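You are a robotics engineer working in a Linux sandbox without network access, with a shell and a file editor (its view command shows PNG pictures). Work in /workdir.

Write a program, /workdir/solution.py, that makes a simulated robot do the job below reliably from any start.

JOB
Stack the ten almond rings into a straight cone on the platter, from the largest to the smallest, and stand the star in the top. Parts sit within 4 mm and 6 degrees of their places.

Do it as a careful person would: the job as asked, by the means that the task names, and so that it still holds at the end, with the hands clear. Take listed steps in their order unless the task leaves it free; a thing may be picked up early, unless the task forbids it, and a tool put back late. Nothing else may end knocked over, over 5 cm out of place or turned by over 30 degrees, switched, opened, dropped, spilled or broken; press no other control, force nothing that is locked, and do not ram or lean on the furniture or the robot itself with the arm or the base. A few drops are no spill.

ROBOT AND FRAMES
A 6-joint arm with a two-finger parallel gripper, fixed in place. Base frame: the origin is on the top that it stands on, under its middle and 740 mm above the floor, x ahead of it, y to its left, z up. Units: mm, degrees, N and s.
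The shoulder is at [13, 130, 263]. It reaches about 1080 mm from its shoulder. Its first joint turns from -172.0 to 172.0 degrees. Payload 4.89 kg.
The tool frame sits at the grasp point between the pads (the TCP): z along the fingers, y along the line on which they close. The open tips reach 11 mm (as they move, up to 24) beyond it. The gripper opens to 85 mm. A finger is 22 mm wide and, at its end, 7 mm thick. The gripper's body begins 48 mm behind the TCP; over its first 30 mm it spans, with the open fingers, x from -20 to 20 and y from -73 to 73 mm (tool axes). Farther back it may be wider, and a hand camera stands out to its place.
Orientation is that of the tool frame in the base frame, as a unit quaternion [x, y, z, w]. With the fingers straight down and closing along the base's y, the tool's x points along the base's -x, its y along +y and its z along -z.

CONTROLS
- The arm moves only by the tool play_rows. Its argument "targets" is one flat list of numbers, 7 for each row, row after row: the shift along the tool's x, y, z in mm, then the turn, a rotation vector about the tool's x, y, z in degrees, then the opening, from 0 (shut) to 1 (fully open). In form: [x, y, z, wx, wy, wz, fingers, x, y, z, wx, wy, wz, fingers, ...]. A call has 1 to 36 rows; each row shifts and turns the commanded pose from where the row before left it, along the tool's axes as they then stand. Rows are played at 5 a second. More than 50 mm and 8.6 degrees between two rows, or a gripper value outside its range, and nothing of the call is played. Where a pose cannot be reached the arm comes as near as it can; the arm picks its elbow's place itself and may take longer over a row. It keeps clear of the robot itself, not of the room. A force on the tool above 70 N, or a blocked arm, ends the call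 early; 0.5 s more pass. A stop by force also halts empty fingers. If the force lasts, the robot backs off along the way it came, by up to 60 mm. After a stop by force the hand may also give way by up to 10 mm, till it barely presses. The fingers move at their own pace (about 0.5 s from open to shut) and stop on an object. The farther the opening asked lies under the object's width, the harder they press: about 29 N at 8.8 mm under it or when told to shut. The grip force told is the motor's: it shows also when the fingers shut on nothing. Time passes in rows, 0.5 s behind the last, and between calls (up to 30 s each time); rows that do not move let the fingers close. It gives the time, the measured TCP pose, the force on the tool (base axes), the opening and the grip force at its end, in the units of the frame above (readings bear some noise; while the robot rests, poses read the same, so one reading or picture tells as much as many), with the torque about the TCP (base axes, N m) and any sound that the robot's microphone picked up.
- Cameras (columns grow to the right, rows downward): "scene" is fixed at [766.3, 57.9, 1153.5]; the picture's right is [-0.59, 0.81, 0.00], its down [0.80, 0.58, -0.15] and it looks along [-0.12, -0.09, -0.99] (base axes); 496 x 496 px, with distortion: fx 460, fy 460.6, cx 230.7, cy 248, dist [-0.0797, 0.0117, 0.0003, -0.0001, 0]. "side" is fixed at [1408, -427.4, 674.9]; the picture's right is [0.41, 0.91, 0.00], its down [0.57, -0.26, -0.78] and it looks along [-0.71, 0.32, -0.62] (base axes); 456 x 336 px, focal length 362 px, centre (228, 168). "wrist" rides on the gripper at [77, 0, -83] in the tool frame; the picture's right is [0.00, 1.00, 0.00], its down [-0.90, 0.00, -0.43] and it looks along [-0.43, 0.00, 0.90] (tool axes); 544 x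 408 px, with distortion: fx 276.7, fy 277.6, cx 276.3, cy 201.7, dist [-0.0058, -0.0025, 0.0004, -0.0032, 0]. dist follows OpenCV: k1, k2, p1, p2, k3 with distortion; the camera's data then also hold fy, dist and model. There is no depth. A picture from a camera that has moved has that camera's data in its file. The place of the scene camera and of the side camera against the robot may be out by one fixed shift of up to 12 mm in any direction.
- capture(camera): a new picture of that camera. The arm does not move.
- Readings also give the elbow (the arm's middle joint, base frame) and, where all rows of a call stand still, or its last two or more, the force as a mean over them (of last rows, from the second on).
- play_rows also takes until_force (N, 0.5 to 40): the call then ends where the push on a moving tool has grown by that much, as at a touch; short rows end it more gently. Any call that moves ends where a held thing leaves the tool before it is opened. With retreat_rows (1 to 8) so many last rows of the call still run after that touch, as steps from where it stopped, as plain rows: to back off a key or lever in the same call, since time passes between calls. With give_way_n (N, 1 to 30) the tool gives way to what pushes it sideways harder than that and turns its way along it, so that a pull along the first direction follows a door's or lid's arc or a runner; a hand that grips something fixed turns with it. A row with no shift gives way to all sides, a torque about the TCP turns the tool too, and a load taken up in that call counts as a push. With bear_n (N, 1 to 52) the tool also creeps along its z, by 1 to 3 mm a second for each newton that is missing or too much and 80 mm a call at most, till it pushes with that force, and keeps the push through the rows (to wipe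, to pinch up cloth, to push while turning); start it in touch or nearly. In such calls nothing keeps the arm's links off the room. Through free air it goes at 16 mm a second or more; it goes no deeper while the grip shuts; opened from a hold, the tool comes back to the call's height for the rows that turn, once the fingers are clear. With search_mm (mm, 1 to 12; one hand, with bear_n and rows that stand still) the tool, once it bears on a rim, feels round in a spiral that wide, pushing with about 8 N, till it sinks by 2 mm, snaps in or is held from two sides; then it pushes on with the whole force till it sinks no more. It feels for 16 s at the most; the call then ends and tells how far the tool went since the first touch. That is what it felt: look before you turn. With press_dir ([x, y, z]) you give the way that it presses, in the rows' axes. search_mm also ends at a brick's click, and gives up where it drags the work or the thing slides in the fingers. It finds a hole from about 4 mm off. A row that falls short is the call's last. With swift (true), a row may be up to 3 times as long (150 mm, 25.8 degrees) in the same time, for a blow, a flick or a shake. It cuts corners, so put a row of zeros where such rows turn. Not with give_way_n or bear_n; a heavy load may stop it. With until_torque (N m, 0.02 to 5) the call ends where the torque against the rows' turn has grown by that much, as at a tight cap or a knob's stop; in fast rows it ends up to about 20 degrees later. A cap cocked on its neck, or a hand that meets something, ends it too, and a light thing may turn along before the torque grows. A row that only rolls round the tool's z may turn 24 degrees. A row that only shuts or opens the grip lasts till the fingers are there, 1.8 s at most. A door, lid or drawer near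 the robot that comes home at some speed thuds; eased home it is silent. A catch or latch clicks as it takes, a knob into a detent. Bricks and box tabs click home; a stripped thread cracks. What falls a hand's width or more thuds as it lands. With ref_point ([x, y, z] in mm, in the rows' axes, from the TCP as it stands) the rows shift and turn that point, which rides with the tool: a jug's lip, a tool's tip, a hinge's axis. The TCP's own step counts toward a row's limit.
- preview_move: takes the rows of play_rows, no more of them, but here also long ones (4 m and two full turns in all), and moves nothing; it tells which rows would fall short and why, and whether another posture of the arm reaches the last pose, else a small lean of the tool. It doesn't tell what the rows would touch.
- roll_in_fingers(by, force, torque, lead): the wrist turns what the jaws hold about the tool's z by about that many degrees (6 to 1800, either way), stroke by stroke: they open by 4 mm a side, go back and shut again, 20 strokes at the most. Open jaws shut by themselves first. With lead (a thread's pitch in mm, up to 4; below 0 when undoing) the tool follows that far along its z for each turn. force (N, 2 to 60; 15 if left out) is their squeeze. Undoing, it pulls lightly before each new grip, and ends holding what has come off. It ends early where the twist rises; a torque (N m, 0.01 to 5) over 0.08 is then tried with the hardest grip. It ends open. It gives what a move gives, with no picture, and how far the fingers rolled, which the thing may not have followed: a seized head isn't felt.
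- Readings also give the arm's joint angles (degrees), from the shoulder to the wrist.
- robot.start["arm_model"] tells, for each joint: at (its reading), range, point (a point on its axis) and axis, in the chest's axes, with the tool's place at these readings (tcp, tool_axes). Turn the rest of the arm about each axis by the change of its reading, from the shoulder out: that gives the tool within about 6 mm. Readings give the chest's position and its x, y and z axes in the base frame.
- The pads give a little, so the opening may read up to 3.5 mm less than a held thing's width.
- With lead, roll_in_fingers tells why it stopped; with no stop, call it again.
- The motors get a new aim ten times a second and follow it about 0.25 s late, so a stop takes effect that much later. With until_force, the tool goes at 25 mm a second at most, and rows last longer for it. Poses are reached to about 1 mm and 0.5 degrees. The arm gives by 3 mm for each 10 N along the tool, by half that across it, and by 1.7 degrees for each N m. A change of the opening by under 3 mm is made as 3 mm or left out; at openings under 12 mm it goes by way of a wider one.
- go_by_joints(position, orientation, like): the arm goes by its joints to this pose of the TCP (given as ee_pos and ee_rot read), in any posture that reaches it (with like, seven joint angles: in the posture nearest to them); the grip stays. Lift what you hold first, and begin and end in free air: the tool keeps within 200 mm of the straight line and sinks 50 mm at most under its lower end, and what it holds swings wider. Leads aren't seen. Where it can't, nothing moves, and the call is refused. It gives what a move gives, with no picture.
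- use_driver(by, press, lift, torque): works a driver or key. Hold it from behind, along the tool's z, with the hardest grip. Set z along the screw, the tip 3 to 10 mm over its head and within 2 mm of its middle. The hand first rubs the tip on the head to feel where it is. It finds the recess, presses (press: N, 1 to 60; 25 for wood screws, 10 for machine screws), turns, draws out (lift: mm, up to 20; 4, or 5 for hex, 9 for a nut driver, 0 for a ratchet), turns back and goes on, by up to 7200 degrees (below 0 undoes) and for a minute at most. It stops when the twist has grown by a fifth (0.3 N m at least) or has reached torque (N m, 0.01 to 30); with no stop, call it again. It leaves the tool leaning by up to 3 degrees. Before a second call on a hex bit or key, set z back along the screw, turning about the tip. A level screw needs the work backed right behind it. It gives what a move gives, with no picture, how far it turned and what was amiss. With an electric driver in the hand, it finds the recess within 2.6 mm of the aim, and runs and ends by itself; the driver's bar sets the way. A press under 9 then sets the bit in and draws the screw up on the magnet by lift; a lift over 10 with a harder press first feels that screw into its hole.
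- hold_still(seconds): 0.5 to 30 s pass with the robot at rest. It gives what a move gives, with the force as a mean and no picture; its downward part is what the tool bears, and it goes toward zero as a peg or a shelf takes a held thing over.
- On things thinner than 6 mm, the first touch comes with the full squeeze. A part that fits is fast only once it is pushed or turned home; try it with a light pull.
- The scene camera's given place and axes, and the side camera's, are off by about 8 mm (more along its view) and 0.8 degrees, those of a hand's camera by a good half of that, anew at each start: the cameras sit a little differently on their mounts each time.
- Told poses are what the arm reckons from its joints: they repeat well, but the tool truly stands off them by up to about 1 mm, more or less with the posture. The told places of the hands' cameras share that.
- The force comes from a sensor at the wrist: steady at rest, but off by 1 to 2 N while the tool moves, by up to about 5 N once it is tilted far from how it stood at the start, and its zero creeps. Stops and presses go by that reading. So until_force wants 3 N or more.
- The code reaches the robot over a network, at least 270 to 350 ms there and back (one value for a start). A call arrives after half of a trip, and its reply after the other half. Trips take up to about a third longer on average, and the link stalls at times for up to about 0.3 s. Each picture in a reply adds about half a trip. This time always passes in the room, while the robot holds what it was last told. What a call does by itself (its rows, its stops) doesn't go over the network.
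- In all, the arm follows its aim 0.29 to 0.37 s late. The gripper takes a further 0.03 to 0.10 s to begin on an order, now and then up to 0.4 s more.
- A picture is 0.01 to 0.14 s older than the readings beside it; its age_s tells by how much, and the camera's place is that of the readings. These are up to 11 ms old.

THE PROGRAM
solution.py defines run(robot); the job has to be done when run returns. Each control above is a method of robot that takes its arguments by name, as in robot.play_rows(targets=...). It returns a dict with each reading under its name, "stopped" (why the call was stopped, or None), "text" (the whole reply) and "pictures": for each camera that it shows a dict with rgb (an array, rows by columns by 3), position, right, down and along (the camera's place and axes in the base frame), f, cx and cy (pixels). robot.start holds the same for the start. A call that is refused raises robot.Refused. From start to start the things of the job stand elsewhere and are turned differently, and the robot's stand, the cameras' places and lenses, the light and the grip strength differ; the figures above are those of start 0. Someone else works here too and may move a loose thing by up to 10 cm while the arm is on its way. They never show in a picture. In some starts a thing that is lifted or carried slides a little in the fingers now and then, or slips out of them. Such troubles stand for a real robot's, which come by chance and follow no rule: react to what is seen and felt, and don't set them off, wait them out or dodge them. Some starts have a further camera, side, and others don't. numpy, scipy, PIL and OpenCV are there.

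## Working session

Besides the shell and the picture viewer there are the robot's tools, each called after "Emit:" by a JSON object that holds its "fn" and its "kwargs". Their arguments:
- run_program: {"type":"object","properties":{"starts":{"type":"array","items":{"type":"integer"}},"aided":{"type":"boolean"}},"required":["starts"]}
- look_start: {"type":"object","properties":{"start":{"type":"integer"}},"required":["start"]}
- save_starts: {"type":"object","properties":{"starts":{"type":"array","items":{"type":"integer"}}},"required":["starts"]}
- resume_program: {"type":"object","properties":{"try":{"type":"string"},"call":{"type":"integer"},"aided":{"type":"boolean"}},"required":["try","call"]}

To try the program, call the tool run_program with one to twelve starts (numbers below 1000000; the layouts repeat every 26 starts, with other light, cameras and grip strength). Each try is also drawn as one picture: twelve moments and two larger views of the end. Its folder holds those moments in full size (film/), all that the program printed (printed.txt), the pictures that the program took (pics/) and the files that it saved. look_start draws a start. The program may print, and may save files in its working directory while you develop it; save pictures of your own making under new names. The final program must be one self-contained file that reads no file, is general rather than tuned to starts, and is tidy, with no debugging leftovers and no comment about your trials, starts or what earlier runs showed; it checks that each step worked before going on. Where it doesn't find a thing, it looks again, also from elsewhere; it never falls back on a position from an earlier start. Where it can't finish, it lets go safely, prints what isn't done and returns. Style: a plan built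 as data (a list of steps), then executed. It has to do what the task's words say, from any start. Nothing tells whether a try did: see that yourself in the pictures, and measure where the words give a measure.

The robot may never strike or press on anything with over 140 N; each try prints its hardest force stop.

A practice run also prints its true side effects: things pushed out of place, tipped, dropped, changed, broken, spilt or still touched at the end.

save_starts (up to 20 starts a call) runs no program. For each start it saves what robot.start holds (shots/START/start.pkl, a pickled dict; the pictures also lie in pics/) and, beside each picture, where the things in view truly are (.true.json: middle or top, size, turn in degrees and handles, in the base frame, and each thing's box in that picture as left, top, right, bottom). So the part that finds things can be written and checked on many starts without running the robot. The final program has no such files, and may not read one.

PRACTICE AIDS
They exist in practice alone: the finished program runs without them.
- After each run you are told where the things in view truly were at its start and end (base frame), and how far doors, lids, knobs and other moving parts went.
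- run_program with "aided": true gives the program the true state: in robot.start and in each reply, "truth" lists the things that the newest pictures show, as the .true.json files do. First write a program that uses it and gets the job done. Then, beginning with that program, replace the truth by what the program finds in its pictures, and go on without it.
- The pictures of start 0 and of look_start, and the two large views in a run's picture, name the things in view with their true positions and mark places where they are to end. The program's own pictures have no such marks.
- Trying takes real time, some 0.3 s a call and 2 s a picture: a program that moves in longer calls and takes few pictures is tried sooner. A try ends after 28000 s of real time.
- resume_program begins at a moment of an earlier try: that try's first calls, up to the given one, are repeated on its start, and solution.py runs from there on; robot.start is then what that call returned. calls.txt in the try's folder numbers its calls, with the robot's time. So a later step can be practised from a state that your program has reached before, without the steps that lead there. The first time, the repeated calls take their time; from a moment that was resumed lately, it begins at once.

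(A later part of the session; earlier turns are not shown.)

```bash
cd /workdir/w && cat parts/20_find.py
```

```text
# ---------------------------------------------------------------- finding the parts

Fit = namedtuple("Fit", "pose support seen")

ROUND = heading(np.arange(0, 360, 4.0))
ROUND_ALONG = np.cross(UP, ROUND)


def fit_outline(views, outline, guess, slack, reaches, frame=None, tolerance=1.3):
    """Move a pose till a model's outline lies on the edges in the views.

    outline(view, pose) gives groups of (image, points, along, inward, least, ridge) in the
    model's axes.  slack tells how far the pose may be off the guess, in each of the six ways of
    the frame.  The support is the share of the visible outline that ends within the tolerance
    (in pixels) of an edge.
    """
    frame = frame or Pose(guess.p, np.eye(3))
    slack = np.asarray(slack, float)
    free = slack > 0
    change = np.zeros(6)

    def pose_at(values):
        change[free] = values
        return nudged(guess, change, frame)

    def errors(pose):
        return np.concatenate([misses(found, pose.p + points @ pose.R.T) for found, points in traces] + [[]])

    values, pose, traces = change[free], guess, []
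    for reach in reaches:
        traces = [(trace(view, image, pose.p + points @ pose.R.T, along @ pose.R.T, inward @ pose.R.T,
                         reach, least, ridge), points)
                  for view in views for image, points, along, inward, least, ridge in outline(view, pose)
                  if len(points)]
        if sum(len(found.index) for found, _ in traces) < 12:
            return Fit(guess, 0.0, 0.0)
        scale = max(0.7, 0.25 * reach)
        values = least_squares(lambda v: np.concatenate([softened(errors(pose_at(v)), scale), v / slack[free]]),
                               values, max_nfev=12).x
        pose = pose_at(values)
    tried = sum(found.tried for found, _ in traces)
    return Fit(pose, float((abs(errors(pose)) < tolerance).sum() / tried), tried / sum(len(points) for _, points in traces))


def sector_score(contrast, enough, least_seen):
    """Mean of the sectors' contrasts, each capped at enough, as a share of that."""
    seen = np.isfinite(contrast)
    total = np.clip(np.nan_to_num(contrast), -enough, enough).sum(0) / enough
    return total / np.maximum(seen.sum(0), least_seen * len(contrast))


def band_outline(view, _pose=None):
    return [(view.red, BAND_RADIUS * ROUND + BAND_HEIGHT * UP, ROUND_ALONG, -ROUND, 0.04, 5.0)]


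def rim_outline(view, _pose=None):
    """The platter's edge against the wood: less exact than the band, but plain from afar in any light."""
    china = -cv2.morphologyEx(view.yellow, cv2.MORPH_OPEN, np.ones((3, 3)))
    return [(china, RIM_RADIUS * ROUND + BAND_HEIGHT * UP, ROUND_ALONG, -ROUND, 0.05, 0)]


def find_platter(view, middle, reach):
    """The pose of a white disc of the platter's size, or None."""
    plan = Plan(view, middle, reach + PLATTER_RADIUS + 20, BAND_HEIGHT, 3.0)
    table, china = (plan.circle_means(view.yellow, RIM_RADIUS + k, 6, 12) for k in (8, -12))
    for _, place in plan.peaks(sector_score(table - china, 0.15, 0.8), 0.65, 40)[:1]:
        guess = Pose(at_height(place, 0), np.eye(3))
        fit = fit_outline([view], rim_outline, guess, (20, 20, 0, 0, 0, 0), (16, 10, 7), tolerance=2.2)
        if fit.support > 0.6:
            return fit.pose
    return None


def calibrate(views, platter, outline):
    """The hand camera's mounting error, the platter's pose, and each view's misfit in pixels."""
    groups = [outline(view)[0] for view in views]
    circle = platter.p + groups[0][1]
    slack = np.array([8, 8, 8, 1, 1, 1, 50, 50, 1])

    def errors(values):
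        for view in views:
            view.correct(values[:6])
        return [misses(found, circle + values[6:]) for found in traces]

    values = np.zeros(9)
    for reach in (22, 14, 8, 4, 3):
        traces = [trace(view, image, circle + values[6:], along, inward, reach, least, ridge)
                  for view, (image, _, along, inward, least, ridge) in zip(views, groups)]
        values = least_squares(lambda v: np.concatenate([softened(np.concatenate(errors(v)), reach / 4), v / slack]),
                               values).x
        errors(values)
    misfits = [np.median(abs(e)) if len(e) > 0.6 * max(found.tried, 30) else np.inf
               for e, found in zip(errors(values), traces)]
    return values[:6], shifted(platter, values[6:]), np.array(misfits)


def border_of(corners):
    """Points round a flat quadrangle, the border's direction at each, and the way in."""
    sides = np.roll(corners, -1, 0) - corners
    shares = np.linspace(0.06, 0.94, 10)
    points = (corners[:, None] + shares[:, None] * sides[:, None]).reshape(-1, 3)
    return points, np.repeat(unit(sides), 10, 0), np.repeat(unit(np.roll(sides, -1, 0)), 10, 0)


def table_outline(view, _pose=None):
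    """The table's front edge; the table's x runs along it and its y towards the back."""
    points = box_corners(np.linspace(-0.44, 0.44, 10) * TABLE_LENGTH, (TABLE_FRONT,), (0,))
    wood = (2.5 * view.yellow + view.light - view.red) / view.contrast
    return [(wood, points, *(np.tile(axis, (len(points), 1)) for axis in np.eye(3)[:2]), 0.15, 0)]


def card_outline(view, _pose=None):
    """The instruction card's leaning face."""
    paper = cv2.morphologyEx(view.light - 2 * view.warm, cv2.MORPH_CLOSE, np.ones((7, 7)))
    return [(paper, *border_of(np.array(CARD_CORNERS, float)), 0.15, 0)]


def find_flat(views, outline, origin, offsets, yaws):
    """The best fit of the table or the card, sought at these turns and offsets from the origin."""
    groups = [outline(view)[0] for view in views]
    guesses = []
    for yaw in yaws:
        axes = turn(UP, yaw)
        middles = origin + offsets @ axes.T
        score = 0.0
        for view, (image, points, _, inward, _, _) in zip(views, groups):
            inner, outer = (view.project(middles[:, None] + (points + k * inward)[::2] @ axes.T) for k in (14, -14))
            contrast = view.sample(image, inner) - view.sample(image, outer)
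            score += (np.clip(contrast / 0.4, -1, 1) * view.sees(inner) * view.sees(outer)).sum(1)
        guesses.append((score.max(), Pose(middles[score.argmax()], axes)))
    fits = [fit_outline(views, outline, guess, (20, 20, 0, 0, 0, 5), (22, 14, 8, 6))
            for _, guess in sorted(guesses, key=lambda guess: -guess[0])[:4]]
    dbg("flat", max(fits, key=lambda fit: fit.support * fit.seen))  # DBG
    return max(fits, key=lambda fit: fit.support * fit.seen)


def find_card(views, platter):
    """The pose of the card, which stands near the platter and faces it, or None."""
    offsets = box_corners(range(-195, 196, 15), range(150, 420, 15), (0,))
    fit = find_flat(views, card_outline, platter.p, offsets, range(0, 360, 5))
    return fit.pose if fit.support > 0.4 else None


def find_table(views, platter, card):
    """The table's pose by its front edge; if that does not show, as the card and the platter suggest it."""
    offsets = box_corners((0,), PLATTER_FORWARD + np.arange(-120, 121, 10), (0,))
    fit = find_flat(views, table_outline, platter.p, offsets, bearing(card.R[:, 0]) + np.arange(-20, 21, 2))
    return fit.pose if fit.support > 0.7 else Pose(platter.p + PLATTER_FORWARD * card.R[:, 1], card.R)


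def ring_outline(diameter, hole_only=False):
    """A ring's outer and inner silhouette, which depend on where it is seen from."""
    tube = (diameter - WALL) / 2 * ROUND - 1.3 * UP

    def outline(view, pose):
        sight = pose.R.T @ (view.pose.p - pose.p) - tube
        out = unit(sight[:, 2:] * ROUND - (sight * ROUND).sum(1)[:, None] * UP) * np.sign(sight[:, 2:])
        hole = (view.crust, tube - 8.0 * out, ROUND_ALONG, out, 0.075, 0)
        rim = (view.crust, tube + (6.9 + 2.6 * out[:, 2:] ** 2) * out, ROUND_ALONG, -out, 0.075, 0)
        return [hole] if hole_only else [hole, rim]
    return outline


def groove_outline(diameter):
    """The shaded lower edge of a stacked ring, on the side that faces the camera."""
    def outline(view, pose):
        near = ROUND @ unit((view.pose.p - pose.p) * [1, 1, 0]) > 0.6
        points = diameter / 2 * ROUND[near] - RING_HEIGHT / 2 * UP
        image = view.crust if diameter == DIAMETERS[0] else view.shade
        return [(image, points, ROUND_ALONG[near], np.broadcast_to(UP, points.shape), 0.08, 0)]
    return outline


def squashed(outline, hand, share):
    """The outline of a soft part that the fingers have shortened by a share along their closing line."""
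    def in_grip(view, pose):
        grip = compose(inverse(pose), hand)
        closing = grip.R[:, 1]
        return [(image, points - share * np.outer((points - grip.p) @ closing, closing), *rest)
                for image, points, *rest in outline(view, pose)]
    return in_grip


def ring_candidates(view, middle, reach, diameters, z, least=0.45):
    """Places where a ring's colour forms a circle, as (score, diameter, place), best first."""
    plan = Plan(view, middle, reach + max(diameters) / 2 + 20, z, 2.5)
    sizes = {diameter + k for diameter in diameters for k in (-30, 0, 30)}
    means = {size: plan.circle_means(view.warm, (size - WALL) / 2, 6, 8) for size in sizes}
    found = []
    for diameter in diameters:
        contrast = means[diameter] - np.maximum(means[diameter - 30], means[diameter + 30])
        found += [(score, diameter, place) for score, place in plan.peaks(sector_score(contrast, 0.4, 0.7), least, 15)
                  if apart(place, middle) < reach]
    return sorted(found, key=lambda candidate: -candidate[0])


def flat_rings(view, middle, reach, diameters):
    """The poses of the rings that lie flat round a place, by diameter, the plainest first."""
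    fits = [(diameter, fit_outline([view], ring_outline(diameter), Pose(place, np.eye(3)), SHIFT_SLACK, (6, 4, 3)))
            for _, diameter, place in ring_candidates(view, middle, reach, diameters, RING_REST)[:25]]
    rings = {}
    for diameter, fit in sorted(fits, key=lambda item: -item[1].support * item[1].seen):
        if fit.support > 0.7 and fit.support * fit.seen > 0.5 and not same_ring(diameter, fit.pose, rings):
            rings.setdefault(diameter, fit.pose)
    return rings


def same_ring(diameter, pose, parts):
    """Those of the parts that would fill the same room as this ring."""
    return [part for part, other in parts.items()
            if part != TOPPER and abs(part - diameter) < 2 * WALL and np.linalg.norm(other.p - pose.p) < 12]


def ring_shadow(view, diameter, pose, margin=0.0):
    """The pixels that a ring covers, from 0 to 1."""
    cover = np.zeros(view.clear.shape, np.uint8)
    tube = pose.p + (diameter - WALL) / 2 * ROUND[::2] @ pose.R.T
    if ((tube - view.pose.p) @ view.pose.R[:, 2]).min() > 50:
        width = round((WALL - 1 + 2 * margin) * view.pixels_per_mm(pose.p))
        cv2.polylines(cover, [np.round(16 * view.project(tube)).astype(np.int32)], True, 255, width, cv2.LINE_AA, 4)
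    return cover * np.float32(1 / 255)


def stray_crust(view, room, crust):
    """Above zero where the rings' colour shows and nothing known explains it, below zero where it does not show."""
    baked = cv2.morphologyEx(view.crust, cv2.MORPH_CLOSE, np.ones((5, 5))) - crust + 0.1
    stray = np.clip(np.minimum(baked, view.warm - 1.7 * view.red + 0.2) / 0.05, -1, 1) * view.clear
    for part, pose in room.parts.items():
        if part != TOPPER:
            stray *= 1 - ring_shadow(view, part, pose, 2.5)
    border = room.card.p + border_of(np.array(CARD_CORNERS, float))[0] @ room.card.R.T
    border = border[(border - view.pose.p) @ view.pose.R[:, 2] > 20]
    most = np.ones_like(stray)
    if len(border):
        cv2.fillConvexPoly(most, cv2.convexHull(np.round(view.project(border)).astype(np.int32)), 0.0)
    return np.minimum(stray, most)


def askew_ring_guesses(views, strays, diameter, middle, room, reach=170.0, step=5.0):
    """Poses, at any tilt, in which a ring's wall lies on stray crust in all views, the best first."""
    pad = int(diameter / 2 / step) + 1
    level, upright = (np.arange(low - pad * step, high + pad * step, step) for low, high in ((-reach, reach), (5, 170)))
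    grid = np.stack(np.meshgrid(middle[0] + level, middle[1] + level, upright, indexing="ij"), -1)
    votes = np.zeros(grid.shape[:3], np.float32)
    for view, stray in zip(views, strays):
        pixels = view.project(grid).reshape(-1, len(upright), 2)
        votes += (view.sample(stray + 0.3 * view.clear, pixels).reshape(votes.shape) - 0.3) / len(views)
    likely = votes > -0.3
    votes[likely] -= room.distance(grid[likely]) < 0
    votes = gaussian_filter(votes - (grid[..., 2] < 0), 0.6)
    centres, guesses = grid[pad:-pad, pad:-pad, pad:-pad].reshape(-1, 3), []
    for tilt in range(0, 90, 14):
        for way in np.linspace(0, 360, 1 + round(23 * np.sin(np.radians(tilt))), endpoint=False):
            axes = turn(heading(way), tilt)
            cells = np.round((diameter - WALL) / 2 * ROUND[::5] @ axes.T / step).astype(int)
            score = sum(votes[pad + i:i - pad, pad + j:j - pad, pad + k:k - pad] for i, j, k in cells)
            guesses.append((score.max(), Pose(centres[score.argmax()], axes)))
    return [guess for _, guess in sorted(guesses, key=lambda guess: -guess[0])]


def fit_askew_ring(views, diameter, middle, room, crust):
    """The pose of a ring that may lean or lie on something, by its silhouette in views from all round."""
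    strays = [stray_crust(view, room, crust) for view in views]

    def covered(pose, images, margin=0.0):
        """The images' sum over the ring's silhouettes, in square mm."""
        return sum(np.vdot(ring_shadow(view, diameter, pose, margin), image) / view.pixels_per_mm(pose.p) ** 2
                   for view, image in zip(views, images))

    def standing_out(pose):
        """The stray crust on the silhouettes, less any that spreads beyond them."""
        inside = covered(pose, strays)
        return inside - max(covered(pose, strays, WALL / 2) - inside, 0)

    def cost(by, guess):
        pose = nudged(guess, np.append(by, 0), guess)
        tube = pose.p + (diameter - WALL) / 2 * ROUND[::5] @ pose.R.T
        sunk = np.maximum(5.5 - np.minimum(room.distance(tube), tube[:, 2]), 0)
        return 100 * sunk.mean() - standing_out(pose)

    options = {"initial_simplex": np.vstack([np.zeros(5), np.diag([4, 4, 4, 8, 8])]), "xatol": 0.3, "fatol": 3}
    guesses = askew_ring_guesses(views, strays, diameter, middle, room)[:4]
    guesses += [Pose(middle, np.eye(3)), Pose(at_height(room.platter.p, seat_height(diameter)), np.eye(3))]
    tries = [(minimize(cost, np.zeros(5), (guess,), "Nelder-Mead", options=options), guess) for guess in guesses]
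    best, guess = min(tries, key=lambda attempt: attempt[0].fun)
    pose = nudged(guess, np.append(best.x, 0), guess)
    pose = Pose(pose.p, swing(UP, pose.R[:, 2] * np.sign(pose.R[2, 2])))
    seen = covered(pose, map(abs, strays)) + 1
    return Fit(pose, standing_out(pose) / seen, seen / (covered(pose, map(np.ones_like, strays)) + 1))


def topper_parts():
    """The topper as convex parts (corner lists) with their colours; its z runs from peg to star."""
    circle = heading(np.arange(0, 360, 10.0))
    parts = [("red", np.vstack([circle * (radius - BEVEL) + z * UP for z in (low + BEVEL, high)]))
             for radius, low, high in ((PEG_RADIUS, 0, PEG_LENGTH), (COLLAR_RADIUS, PEG_LENGTH, COLLAR_TOP))]
    rim = heading(90 + 36.0 * np.arange(10))[:, [0, 2, 1]] * np.tile([STAR_RADIUS, STAR_NOTCH], 5)[:, None]
    half = np.array([0, STAR_THICKNESS / 2, 0])
    for k in range(0, 10, 2):
        kite = np.array([rim[k - 1], rim[k], rim[k + 1], -0.2 * rim[k]]) + STAR_MIDDLE * UP
        parts.append(("gold", np.vstack([kite + half, kite - half])))
    return parts


def topper_outline(view, pose):
    """The topper's silhouette: the edges of each part's hull that no other part covers."""
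    parts = topper_parts()
    pixels = [view.project(pose.p + corners @ pose.R.T).astype(np.float32) for _, corners in parts]
    hulls = [cv2.convexHull(flat, returnPoints=False).ravel() for flat in pixels]
    groups = {"red": [], "gold": []}
    for k, (colour, corners) in enumerate(parts):
        for a, b in zip(corners[hulls[k]], corners[np.roll(hulls[k], -1)]):
            count = max(1, int(np.linalg.norm(b - a) / 2))
            groups[colour] += [(k, *(a + (b - a) * (i + 0.5) / count), *unit(b - a), *unit(corners.mean(0) - (a + b) / 2))
                               for i in range(count)]
    outline = []
    for colour, image, least in (("red", view.red, 0.15), ("gold", view.yellow, 0.2)):
        rows = np.array(groups[colour])
        flat = view.project(pose.p + rows[:, 1:4] @ pose.R.T)
        open_air = np.ones(len(rows), bool)
        for k, hull in enumerate(hulls):
            corners = pixels[k][hull]
            edges = unit(np.roll(corners, -1, 0) - corners + 1e-6)
            offsets = flat[:, None] - corners
            depth = (edges[:, 0] * offsets[..., 1] - edges[:, 1] * offsets[..., 0]).min(1)
            open_air &= (rows[:, 0] == k) | (depth < -1.0)
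        rows = rows[open_air]
        outline.append((image, rows[:, 1:4], rows[:, 4:7], rows[:, 7:], least, 0))
    return outline


def topper_blobs(view):
    """The pixel middles (red, gold or None) of solid red patches, the largest first."""
    usable = (view.clear > 0) & (view.rgb[..., 0] > 35)
    red = usable & (view.red - view.yellow > 0.33) & (view.red > np.median(view.red) + 0.22)
    gold = usable & (view.yellow > np.median(view.yellow) + 0.55)
    count, labels, stats, middles = cv2.connectedComponentsWithStats(red.astype(np.uint8))
    blobs = []
    for k in range(1, count):
        scale = view.pixels_per_mm(view.on_plane(middles[k], PEG_LENGTH)[0])
        width, area = stats[k, 2:4].max() / scale, stats[k, 4] / scale ** 2
        if not (100 < area < 4000 and width < 85 and area > 0.15 * width ** 2):
            continue
        rows, columns = np.nonzero(gold)
        near = np.hypot(columns - middles[k][0], rows - middles[k][1]) < 60 * scale
        star = np.array([columns[near].mean(), rows[near].mean()]) if near.sum() > 25 * scale ** 2 else None
        blobs.append((area, middles[k], star))
    return [blob[1:] for blob in sorted(blobs, key=lambda blob: -blob[0])]


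def crossing(views, pixels):
    """The point nearest to the rays through one pixel of each view."""
    rays = [unit(view.on_plane(pixel, 0)[0] - view.pose.p) for view, pixel in zip(views, pixels)]
    across = [np.eye(3) - np.outer(ray, ray) for ray in rays]
    return np.linalg.solve(sum(across), sum(a @ view.pose.p for a, view in zip(across, views)))


def fit_topper(views, near):
    """The topper's pose, standing or lying, from two or more close views of it."""
    sightings = []
    for view in views:
        blobs = topper_blobs(view)
        if blobs:
            sightings.append((view, *min(blobs, key=lambda blob: np.linalg.norm(blob[0] - view.project(near)))))
    if len(sightings) < 2:
        return Fit(None, 0.0, 0.0)
    seen_by, reds, golds = zip(*sightings)
    collar = crossing(seen_by, reds)
    axes = [UP]
    if all(gold is not None for gold in golds):
        axes.append(unit(crossing(seen_by, golds) - collar))
    fits = []
    for axis, roll in itertools.product(axes, range(0, 180, 30)):
        guess = Pose(collar - (PEG_LENGTH + 2) * axis, swing(UP, axis) @ turn(UP, roll))
        fits.append(fit_outline(views, topper_outline, guess, (8, 8, 8, 25, 25, 25), (8, 5, 3)))
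    best = max(fits, key=lambda fit: fit.support)
    return fit_outline(views, topper_outline, best.pose, (8, 8, 8, 25, 25, 25), (3, 2, 1.5))
```

```bash
cd /workdir/w && cat parts/30_room.py parts/40_arm.py
```

```text
# ---------------------------------------------------------------- what the arm can reach and must keep off

def string(a, b, count, radius):
    """Spheres (x, y, z, radius) in a row from a to b."""
    points = np.linspace(a, b, count, axis=-2)
    return np.concatenate([points, np.full(points.shape[:-1] + (1,), radius)], -1)


def hand_spheres(opening):
    """The fingers, the gripper's body and the camera as spheres in the tool's axes."""
    half, tip = opening / 2, tip_reach(opening)
    parts = [string([0, 0, -TOOL_LENGTH - 10], [0, 0, -100], 6, 44), string(CAMERA + [0, 0, -6], [45, 0, -105], 3, 31)]
    for side in (-1, 1):
        parts += [string([x, side * y, tip], [x, side * y, tip - 18], 4, 0)
                  for x in (-FINGER_WIDTH / 2, 0, FINGER_WIDTH / 2) for y in (half, half + 7.5)]
        parts += [string([0, side * (half + 8), tip - 30], [0, side * (half + 12), tip - 52], 3, 14),
                  string([0, side * (half + 12), tip - 62], [0, side * 36, -78], 3, 22)]
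    return np.vstack(parts)


def part_spheres(part):
    """A ring (named by its diameter) or the topper as spheres in its own axes."""
    if part == TOPPER:
        return np.array([[0, 0, PEG_RADIUS, PEG_RADIUS], [0, 0, COLLAR_RADIUS, COLLAR_RADIUS],
                         [0, 0, STAR_MIDDLE, STAR_RADIUS]])
    return np.insert((part - WALL) / 2 * ROUND[::5], 3, WALL / 2, axis=1)


def placed(spheres, pose):
    """The spheres moved to a pose, or to each of a stack of poses."""
    middles = pose.p[..., None, :] + spheres[:, :3] @ np.swapaxes(pose.R, -1, -2)
    return np.concatenate([middles, np.broadcast_to(spheres[:, 3:], middles.shape[:-1] + (1,))], -1)


def stacked_poses(poses):
    return Pose(np.array([pose.p for pose in poses]), np.array([pose.R for pose in poses]))


def arm_postures(poses):
    """For a stack of tool poses: the play left to the joints, the last joint's angle, and the arm as spheres."""
    def dot(a, b):
        return (a * b).sum(-1)

    def within(value, low, high):
        return np.minimum(value - low, high - value)

    along = poses.R[..., 2]
    wrist = poses.p - TOOL_LENGTH * along
    reach = wrist - SHOULDER
    radius = np.hypot(reach[:, 0], reach[:, 1])
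    swivel = np.degrees(np.arctan2(reach[:, 1], reach[:, 0]) - np.arcsin(np.minimum(WRIST_OFFSET / radius, 1)))
    out, side = heading(swivel), heading(swivel + 90)
    link = unit(np.cross(along, side) + 1e-9)
    knuckle = wrist - WRIST_LINK * link - WRIST_OFFSET * side
    ahead, above = dot(knuckle - SHOULDER, out), knuckle[:, 2] - SHOULDER[2]
    bend = np.arccos(np.clip((ahead ** 2 + above ** 2 - UPPER_ARM ** 2 - FOREARM ** 2) / (2 * UPPER_ARM * FOREARM), -1, 1))
    lean = np.arctan2(ahead, above) - np.arctan2(FOREARM * np.sin(bend), UPPER_ARM + FOREARM * np.cos(bend))
    elbow = SHOULDER + UPPER_ARM * (np.sin(lean)[:, None] * out + np.cos(lean)[:, None] * UP)
    lean, bend = np.degrees(lean), np.degrees(bend)
    flex = lean + bend - np.degrees(np.arctan2(-link[:, 2], dot(link, out)))
    roll = np.degrees(np.arctan2(dot(np.cross(poses.R[..., 0], link), along), -dot(link, poses.R[..., 0])))
    upper = np.concatenate([string(SHOULDER + 138 * side, elbow + 138 * side, 22, 50),
                            string(SHOULDER + 0 * side, SHOULDER + 138 * side, 3, 66),
                            string(SHOULDER + 0 * side, SHOULDER * [1, 1, 0] + 0 * side, 5, 72)], 1)
    lower = np.concatenate([string(elbow + 138 * side, elbow, 5, 60), string(elbow, knuckle, 16, 42),
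                            string(knuckle - 15 * side, knuckle + 134 * side, 4, 46),
                            string(wrist - (WRIST_LINK + 15) * link, wrist, 4, 46)], 1)
    angles = [within(swivel, SWIVELS[0], SWIVELS[-1]), lean - np.interp(swivel, SWIVELS, LEAST_LEANS),
              within(flex, -55, 260), within(np.degrees(np.arcsin(dot(along, side).clip(-1, 1))), -64, 64),
              within(roll, -168, 168)]
    play = np.min([4 * np.min(angles, 0), within(np.hypot(ahead, above), *SPANS), radius - WRIST_OFFSET - 15], 0)
    return play, roll, upper, lower


def box_distance(*outside):
    """Distance to a box, from how far a point is beyond its faces along each of its axes."""
    outside = np.array(outside)
    return np.linalg.norm(np.maximum(outside, 0), axis=0) + np.minimum(outside.max(0), 0)


def part_distance(part, points):
    """Distance to a ring or the topper from points given in its own axes."""
    x, y, z = np.moveaxis(points, -1, 0)
    radius = np.hypot(x, y)
    if part != TOPPER:
        return box_distance(abs(radius - (part - WALL) / 2) - WALL / 2, abs(z) - RING_HEIGHT / 2)
    off_star = abs(y) - STAR_THICKNESS / 2
    return np.min([box_distance(radius - PEG_RADIUS, np.maximum(-z, z - COLLAR_TOP)),
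                   box_distance(radius - COLLAR_RADIUS, np.maximum(PEG_LENGTH - z, z - COLLAR_TOP)),
                   box_distance(abs(x) - 0.6 * STAR_RADIUS, off_star, abs(z - STAR_MIDDLE) - STAR_RADIUS),
                   box_distance(abs(x) - STAR_RADIUS, off_star, abs(z - STAR_MIDDLE - 4) - 5)], 0)


def seat_height(part):
    """The height of a ring's middle, or of the topper's foot, in the finished cone."""
    if part == TOPPER:
        return PLATTER_FLOOR + RING_HEIGHT * len(DIAMETERS) - PEG_LENGTH
    return PLATTER_FLOOR + RING_HEIGHT * (DIAMETERS.index(part) + 0.5)


class Room:
    """Where the things were last seen, and the poses that the arm has failed to reach."""

    def __init__(self):
        self.table = self.platter = self.card = None
        self.parts = {}
        self.floor = CARD_HEIGHT
        self.barred = []

    def rack_distance(self, points):
        """Distance to the tall rack behind the table; till the table is known, to where it might stand."""
        if self.table:
            x, y, _ = np.moveaxis((points - self.table.p) @ self.table.R, -1, 0)
            return box_distance(np.maximum(RACK_SIDES[0] - x, x - RACK_SIDES[1]), RACK_FRONT - y)
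        ahead, inside = points[..., 0] - SHOULDER[0], FREE_BESIDE - abs(points[..., 1])
        return box_distance((inside + ahead) / np.sqrt(2), (inside - ahead) / np.sqrt(2))

    def distance(self, points):
        """Distance from each point to the nearest thing."""
        found = [self.rack_distance(points)]
        if self.platter:
            radius = np.linalg.norm((points - self.platter.p)[..., :2], axis=-1)
            found.append(box_distance(abs(radius - PLATTER_RADIUS + 4.5) - 4.5, points[..., 2] - PLATTER_RIM))
        if self.card:
            x, y, z = np.moveaxis((points - self.card.p) @ self.card.R, -1, 0)
            slope = np.array([CARD_TOP - CARD_FRONT, CARD_HEIGHT])
            length, (run, rise) = np.linalg.norm(slope), unit(slope)
            up_card, off_card = (y - CARD_FRONT) * run + z * rise, (y - CARD_FRONT) * rise - z * run
            found.append(box_distance(abs(x) - CARD_WIDTH / 2, up_card - length, abs(off_card - 1) - 2))
        found += [part_distance(part, (points - pose.p) @ pose.R) for part, pose in self.parts.items()]
        return np.min(found, 0)

    def clearances(self, poses, spheres, floor):
        """For a stack of tool poses: the room round the hand's spheres, the room round the arm, and the arm's play.

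        The play is below zero where the joints or the robot's own body do not allow the pose.
        """
        def room_round(balls, lowest):
            return (np.minimum(self.distance(balls[..., :3]), balls[..., 2] - lowest) - balls[..., 3]).min(1)

        play, _, upper, lower = arm_postures(poses)
        hand = placed(spheres, poses)
        bulk = hand[:, spheres[:, 3] > 0, None]
        own = np.linalg.norm(bulk[..., :3] - upper[:, None, :, :3], axis=-1) - bulk[..., 3] - upper[:, None, :, 3]
        plate = box_distance(*np.moveaxis(abs(hand[..., :3]) - BASE_PLATE, -1, 0)) - hand[..., 3]
        barred = [np.linalg.norm(poses.p - pose.p, axis=1) + 70 * np.linalg.norm(poses.R - pose.R, axis=(1, 2)) - 35
                  for pose in self.barred]
        play = np.min([play, own.min((1, 2)) - OWN_MARGIN, plate.min(1), *barred], 0)
        return np.array([room_round(hand, floor), room_round(np.concatenate([upper[:, :22], lower], 1), 0), play])

# ---------------------------------------------------------------- moving

def between(a, b, step, turn_step=7.5):
    """Evenly spaced poses from a (left out) to b."""
    spin = Rotation.from_matrix(b.R @ a.R.T).as_rotvec(degrees=True)
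    count = int(np.ceil(max(np.linalg.norm(b.p - a.p) / step, np.linalg.norm(spin) / turn_step, 1e-6)))
    return [Pose(a.p + (b.p - a.p) * k / count, turn(spin, k / count) @ a.R) for k in range(1, count + 1)]


def sweep(a, b, step, curved, long_way):
    """Poses from a to b, straight or round the first joint, turning about the vertical either way round."""
    quaternion = Rotation.from_matrix(b.R @ a.R.T).as_quat()
    twist = (np.degrees(2 * np.arctan2(quaternion[2], quaternion[3])) + 180) % 360 - 180
    twist -= 360 * np.copysign(long_way, twist)
    rest = Rotation.from_matrix(turn(UP, -twist) @ b.R @ a.R.T).as_rotvec(degrees=True)
    arc = bearing(b.p - SHOULDER) - bearing(a.p - SHOULDER) if curved else 0.0
    start, end = a.p - SHOULDER, turn(UP, -arc) @ (b.p - SHOULDER)
    length = np.hypot(np.linalg.norm(end - start), np.radians(arc) * max(apart(a.p, SHOULDER), apart(b.p, SHOULDER)))
    count = int(np.ceil(max(length / step, np.hypot(twist, np.linalg.norm(rest)) / 7.5, 1e-6)))
    return [Pose(SHOULDER + turn(UP, arc * t) @ (start + (end - start) * t), turn(UP, twist * t) @ turn(rest, t) @ a.R)
            for t in np.arange(1, count + 1) / count]


def routes(start, goal, step):
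    """Ways from start to goal, the lowest and shortest first, and last those drawn in to an easy reach."""
    def drawn_in(pose, most, height):
        radius = apart(pose.p, SHOULDER)
        place = pose.p + (pose.p - SHOULDER) / radius * np.clip(600 - radius, -most, most)
        return Pose(at_height(place, height or pose.p[2]), pose.R)

    lowest = max(start.p[2], goal.p[2])
    heights = [None, lowest] + [z for z in (130, 200, 280, 370, 460) if z > lowest + 20]
    for most, height in itertools.product((0, 150), heights):
        a, b = drawn_in(start, most, height), drawn_in(goal, most, height)
        for long_way, curved in itertools.product((False, True), repeat=2):
            yield between(start, a, step) + sweep(a, b, step, curved, long_way) + between(b, goal, step)


class Arm:
    """The robot's arm, gripper and hand camera."""

    def __init__(self, robot, room):
        self.robot, self.room = robot, room
        self.reading = robot.start
        self.asked = min(float(robot.start["opening"]), FULL_OPENING)
        self.load = np.zeros((0, 4))
        self.mount = np.zeros(6)

    @property
    def pose(self):
        return Pose(np.array(self.reading["ee_pos"], float), Rotation.from_quat(self.reading["ee_rot"]).as_matrix())

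    def picture(self):
        view = View(self.robot.capture(camera="wrist")["pictures"]["wrist"])
        view.correct(self.mount)
        view.mask_hand(self.pose, self.reading["opening"])
        return view

    def play(self, poses, **options):
        """Follow the poses, one a row; tell why the robot stopped early, if it did."""
        for first in range(0, len(poses), 36):
            rows, last = [], self.pose
            for pose in poses[first:first + 36]:
                change = compose(inverse(last), pose)
                rows += [*change.p, *Rotation.from_matrix(change.R).as_rotvec(degrees=True), self.asked / FULL_OPENING]
                last = pose
            self.reading = self.robot.play_rows(targets=[float(value) for value in rows], **options)
            stopped = self.reading["stopped"]
            if not stopped and np.linalg.norm(self.pose.p - last.p) > 10:
                stopped = "the arm was blocked short of its goal"
            if stopped:
                if "blocked" in stopped:
                    self.room.barred += [self.pose, poses[-1]]
                return stopped
        return None

    def follow(self, poses):
        stopped = self.play(poses)
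        if stopped:
            raise Trouble(stopped)

    def slide(self, goal, step=20.0):
        """A short straight move."""
        self.follow(between(self.pose, goal, step))

    def creep(self, goal):
        """Creep to the goal or onto what is in the way; tell how far short of the goal that is."""
        way, touch = unit(goal.p - self.pose.p), np.inf
        for _ in range(4):
            stopped = self.play(between(self.pose, goal, 2.0), until_force=3.0)
            dbg("low", self.pose.p - goal.p, self.reading["force"], stopped and stopped[-40:])  # DBG
            if not stopped:
                return 0.0
            if "force" not in stopped:
                raise Trouble(stopped)
            short = (goal.p - self.pose.p) @ way
            if short < 5 or touch - short < 1.5:
                break
            touch = short
            self.slide(shifted(self.pose, -4 * way))
        return short

    def open_to(self, width):
        self.asked = float(np.clip(width, 0, FULL_OPENING))
        self.play([self.pose])

    def room_at(self, poses):
        """By how much the hand, the arm and its joints keep their margins for free travel at each pose."""
        spheres = np.vstack([hand_spheres(self.asked), self.load])
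        return self.room.clearances(stacked_poses(poses), spheres, self.room.floor) - [[TRAVEL_MARGIN], [ARM_MARGIN], [0]]

    def route_to(self, goal):
        """A free way to the goal, or None.  Where an end of it is tight, the way may be as tight near that end."""
        for route in routes(self.pose, goal, 32.0 if len(self.load) else 45.0):
            poses = [self.pose] + route
            stack, room = stacked_poses(poses), self.room_at(poses)
            least = np.zeros_like(room)
            for end in (0, -1):
                near = np.linalg.norm(stack.p - stack.p[end], axis=1) < np.array([[70], [250], [250]])
                least = np.minimum(least, np.where(near, room[:, [end]] - 0.5, 0))
            if (room >= least).all() and abs(np.diff(arm_postures(stack)[1])).max() < 60:
                return route
        return None

    def travel(self, goals, tight=False):
        """Go to the first of the goals that a free way leads to, and tell which it is."""
        room = self.room_at(goals)
        for index in np.flatnonzero(room[-1] >= 0 if tight else room.min(0) >= ELBOW_ROOM)[:8]:
            route = self.route_to(goals[index])
            if route:
                self.follow(route)
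                return index
        raise NoWay("no free way for the arm")

    def look(self, target, distance, slant, yaw=None, unlike=()):
        """Take a picture of the target from about this distance, slant off the vertical, and direction."""
        if yaw is None:
            yaw = bearing(self.pose.R[:, 1]) - 90
        options = sorted(itertools.product(range(-180, 180, 20), range(-15, min(46, 76 - slant), 15), (0, 50, 100)),
                         key=lambda o: abs(o[0]) + 4 * abs(o[1]) + 1.5 * o[2])
        sight = turn([0, 1, 0], -SIGHT_SLANT) @ UP
        goals = []
        for more_yaw, more_slant, farther in options:
            axes = hand_axes(yaw + more_yaw, SIGHT_SLANT - slant - more_slant)
            if all(angle_between(axes @ sight, target - view.pose.p) > 22 for view in unlike):
                goals.append(Pose(target - axes @ (CAMERA + (distance + farther) * sight), axes))
        self.travel(goals)
        return self.picture()

    def look_round(self, target, distance, slant, turns):
        """Views of the target from several directions, starting on the side that the wrist is turned to."""
        way = 1 if arm_postures(stacked_poses([self.pose]))[1][0] > 0 else -1
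        views = []
        for by in turns:
            with suppress(NoWay):
                views.append(self.look(target, distance, slant, bearing(target - SHOULDER) + way * by, views))
        if len(views) < 2:
            raise NoWay("the arm cannot look at it from two sides")
        return views
```

```bash
cd /workdir/w && cat parts/50_grasp.py
```

```text
# ---------------------------------------------------------------- ways to hold the parts

Grasp = namedtuple("Grasp", "hand width opening cost")


def pads_on(spot, axes, width, inset, behind):
    """The hand's pose that puts the pads on a spot, inset from their lower side and behind their tips."""
    on_pad = [-np.sign(axes[2, 0]) * (FINGER_WIDTH / 2 - inset), 0, tip_reach(width) - behind]
    return Pose(spot - axes @ on_pad, axes)


def pads_down_to(spot, axes, width, depth):
    """As pads_on, with the fingers' lowest corner at this depth below the spot."""
    sine, cosine = abs(axes[2, 0]), abs(axes[2, 2])
    inset = min(FINGER_WIDTH / 2, depth / max(2 * sine, 1e-6))
    return pads_on(spot, axes, width, inset, (depth - inset * sine) / cosine)


def ring_grasps(diameter, leans):
    """Holds on a ring's wall, or across a small ring, in the ring's axes; leaning ones reach farther."""
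    sides = [-1, 1] * (diameter >= 72) + [0] * (diameter <= 72)
    grasps = []
    for yaw, lean, way, side in itertools.product(range(0, 360, 15), leans, (-1, 1), sides):
        axes = hand_axes(yaw, way * lean)
        width = WALL if side else diameter
        hand = pads_down_to(side * (diameter - WALL) / 2 * axes[:, 1], axes, width, 4.2)
        if lean or way > 0:
            grasps.append(Grasp(hand, width, width + 12, 0.25 * lean + abs(side) * (2 + 15 * lean / diameter)))
    return grasps


def topper_grasp(hand, radius, cost):
    """A list of this hold on the topper's collar or peg, empty if the shut fingers would meet the rest of it."""
    fingers = placed(hand_spheres(2 * radius + 3), hand)
    free = (part_distance(TOPPER, fingers[:, :3]) - fingers[:, 3]).min() > 1
    return [Grasp(hand, 2 * radius, 2 * radius + 20, cost)] * int(free)


def collar_grasps(pose):
    """Holds on the collar from the star's side, which leave the peg free to go into the cone."""
    grasps = []
    for yaw, lean in itertools.product(range(0, 360, 10), range(-80, 81, 10)):
        axes = hand_axes(yaw, lean)
        cost = (lean ** 2 + angle_between(pose.R @ axes[:, 2], -UP) ** 2) / 200 + 2 * abs(axes[0, 1]) * (abs(lean) < 30)
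        hand = pads_on(COLLAR_MIDDLE * UP, axes, 2 * COLLAR_RADIUS, max(6.5, 11 - abs(lean) / 5), 3.5 + abs(lean) / 50)
        grasps += topper_grasp(hand, COLLAR_RADIUS, cost)
    return grasps


def fetching_grasps(pose):
    """Holds from above on a lying topper's collar or peg, good for moving it but not for seating it."""
    grasps = []
    spots = ((COLLAR_MIDDLE, COLLAR_RADIUS, 0), (PEG_LENGTH / 3, PEG_RADIUS, 5), (1.0, PEG_RADIUS, 9))
    pads = ((5, 4.0, 0), (9, 2.5, 2), (12, 2.2, 3))
    for (height, radius, cost), (inset, behind, more), yaw, lean in itertools.product(
            spots, pads, (-5, 0, 5, 175, 180, 185), range(-60, 61, 3)):
        axes = hand_axes(bearing(pose.R[:, 2]) + yaw, lean)
        hand = compose(inverse(pose), pads_on(pose.p + height * pose.R[:, 2], axes, 2 * radius, inset, behind))
        grasps += topper_grasp(hand, radius, cost + more + abs(lean) / 10 + 2 * bool(yaw % 180))
    return grasps


def way_out(part, pose):
    """The direction from which the hand comes to a part, and in which it lifts it."""
    return UP if part == TOPPER else unit(UP + pose.R[:, 2])


def hover_height(part):
    return 72.0 if part == TOPPER else 48.0


def centred(in_hand, part, grasp):
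    """A part's pose in the tool's axes once the closing fingers have drawn it to their middle."""
    planned = inverse(grasp.hand)
    if part == TOPPER:
        spot = COLLAR_MIDDLE * UP
        axes = swing(in_hand.R[:, 2], in_hand.R[:, 2] * [1, 0, 1] + planned.R[:, 2] * [0, 1, 0]) @ in_hand.R
        collar = (in_hand.p + in_hand.R @ spot) * [1, 0, 1] + (planned.p + planned.R @ spot) * [0, 1, 0]
        return Pose(collar - axes @ spot, axes)
    offset = planned.p[1] - 110 / part * np.sign(planned.p[1]) * (grasp.width == WALL)
    return Pose(np.array([in_hand.p[0], offset, in_hand.p[2]]), in_hand.R)


def fit_in_hand(view, part, grasp, hand, expected):
    """The pose of a held part, which may have slid between the pads or swung about them."""
    closing = hand.R[:, 1]
    across = unit(np.cross(closing, expected.R[:, 2]))
    pads = Pose(hand.p + 0.8 * tip_reach(grasp.width) * hand.R[:, 2],
                np.column_stack([across, closing, np.cross(across, closing)]))
    swings = [(0, 10), (0, -10), (0, 20), (0, -20)]
    if part == TOPPER:
        outline, slack = topper_outline, (3, 0.3, 3, 0.5, 6, 6)
    elif grasp.width == part:
        outline, slack = squashed(ring_outline(part), hand, 0.04), (4, 1, 4, 1, 4, 0)
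    else:
        outline, slack = squashed(ring_outline(part), hand, 0.058), (4, 1, 2, 6, 4, 0)
        droop = -np.sign((expected.p - pads.p) @ closing) * np.sign(pads.R[2, 2])
        swings = [(droop * angle, 0) for angle in (7, 14, 21, 30)] + swings[:2]
    fits = []
    for about_across, about_closing in [(0, 0)] + swings:
        guess = nudged(expected, np.array([0, 0, 0, about_across, about_closing, 0.0]), pads)
        fits.append(fit_outline([view], outline, guess, slack, (6, 4, 2.5, 2), pads))
    return max(fits, key=lambda fit: fit.support + 0.04 * (fit is fits[0]))
```

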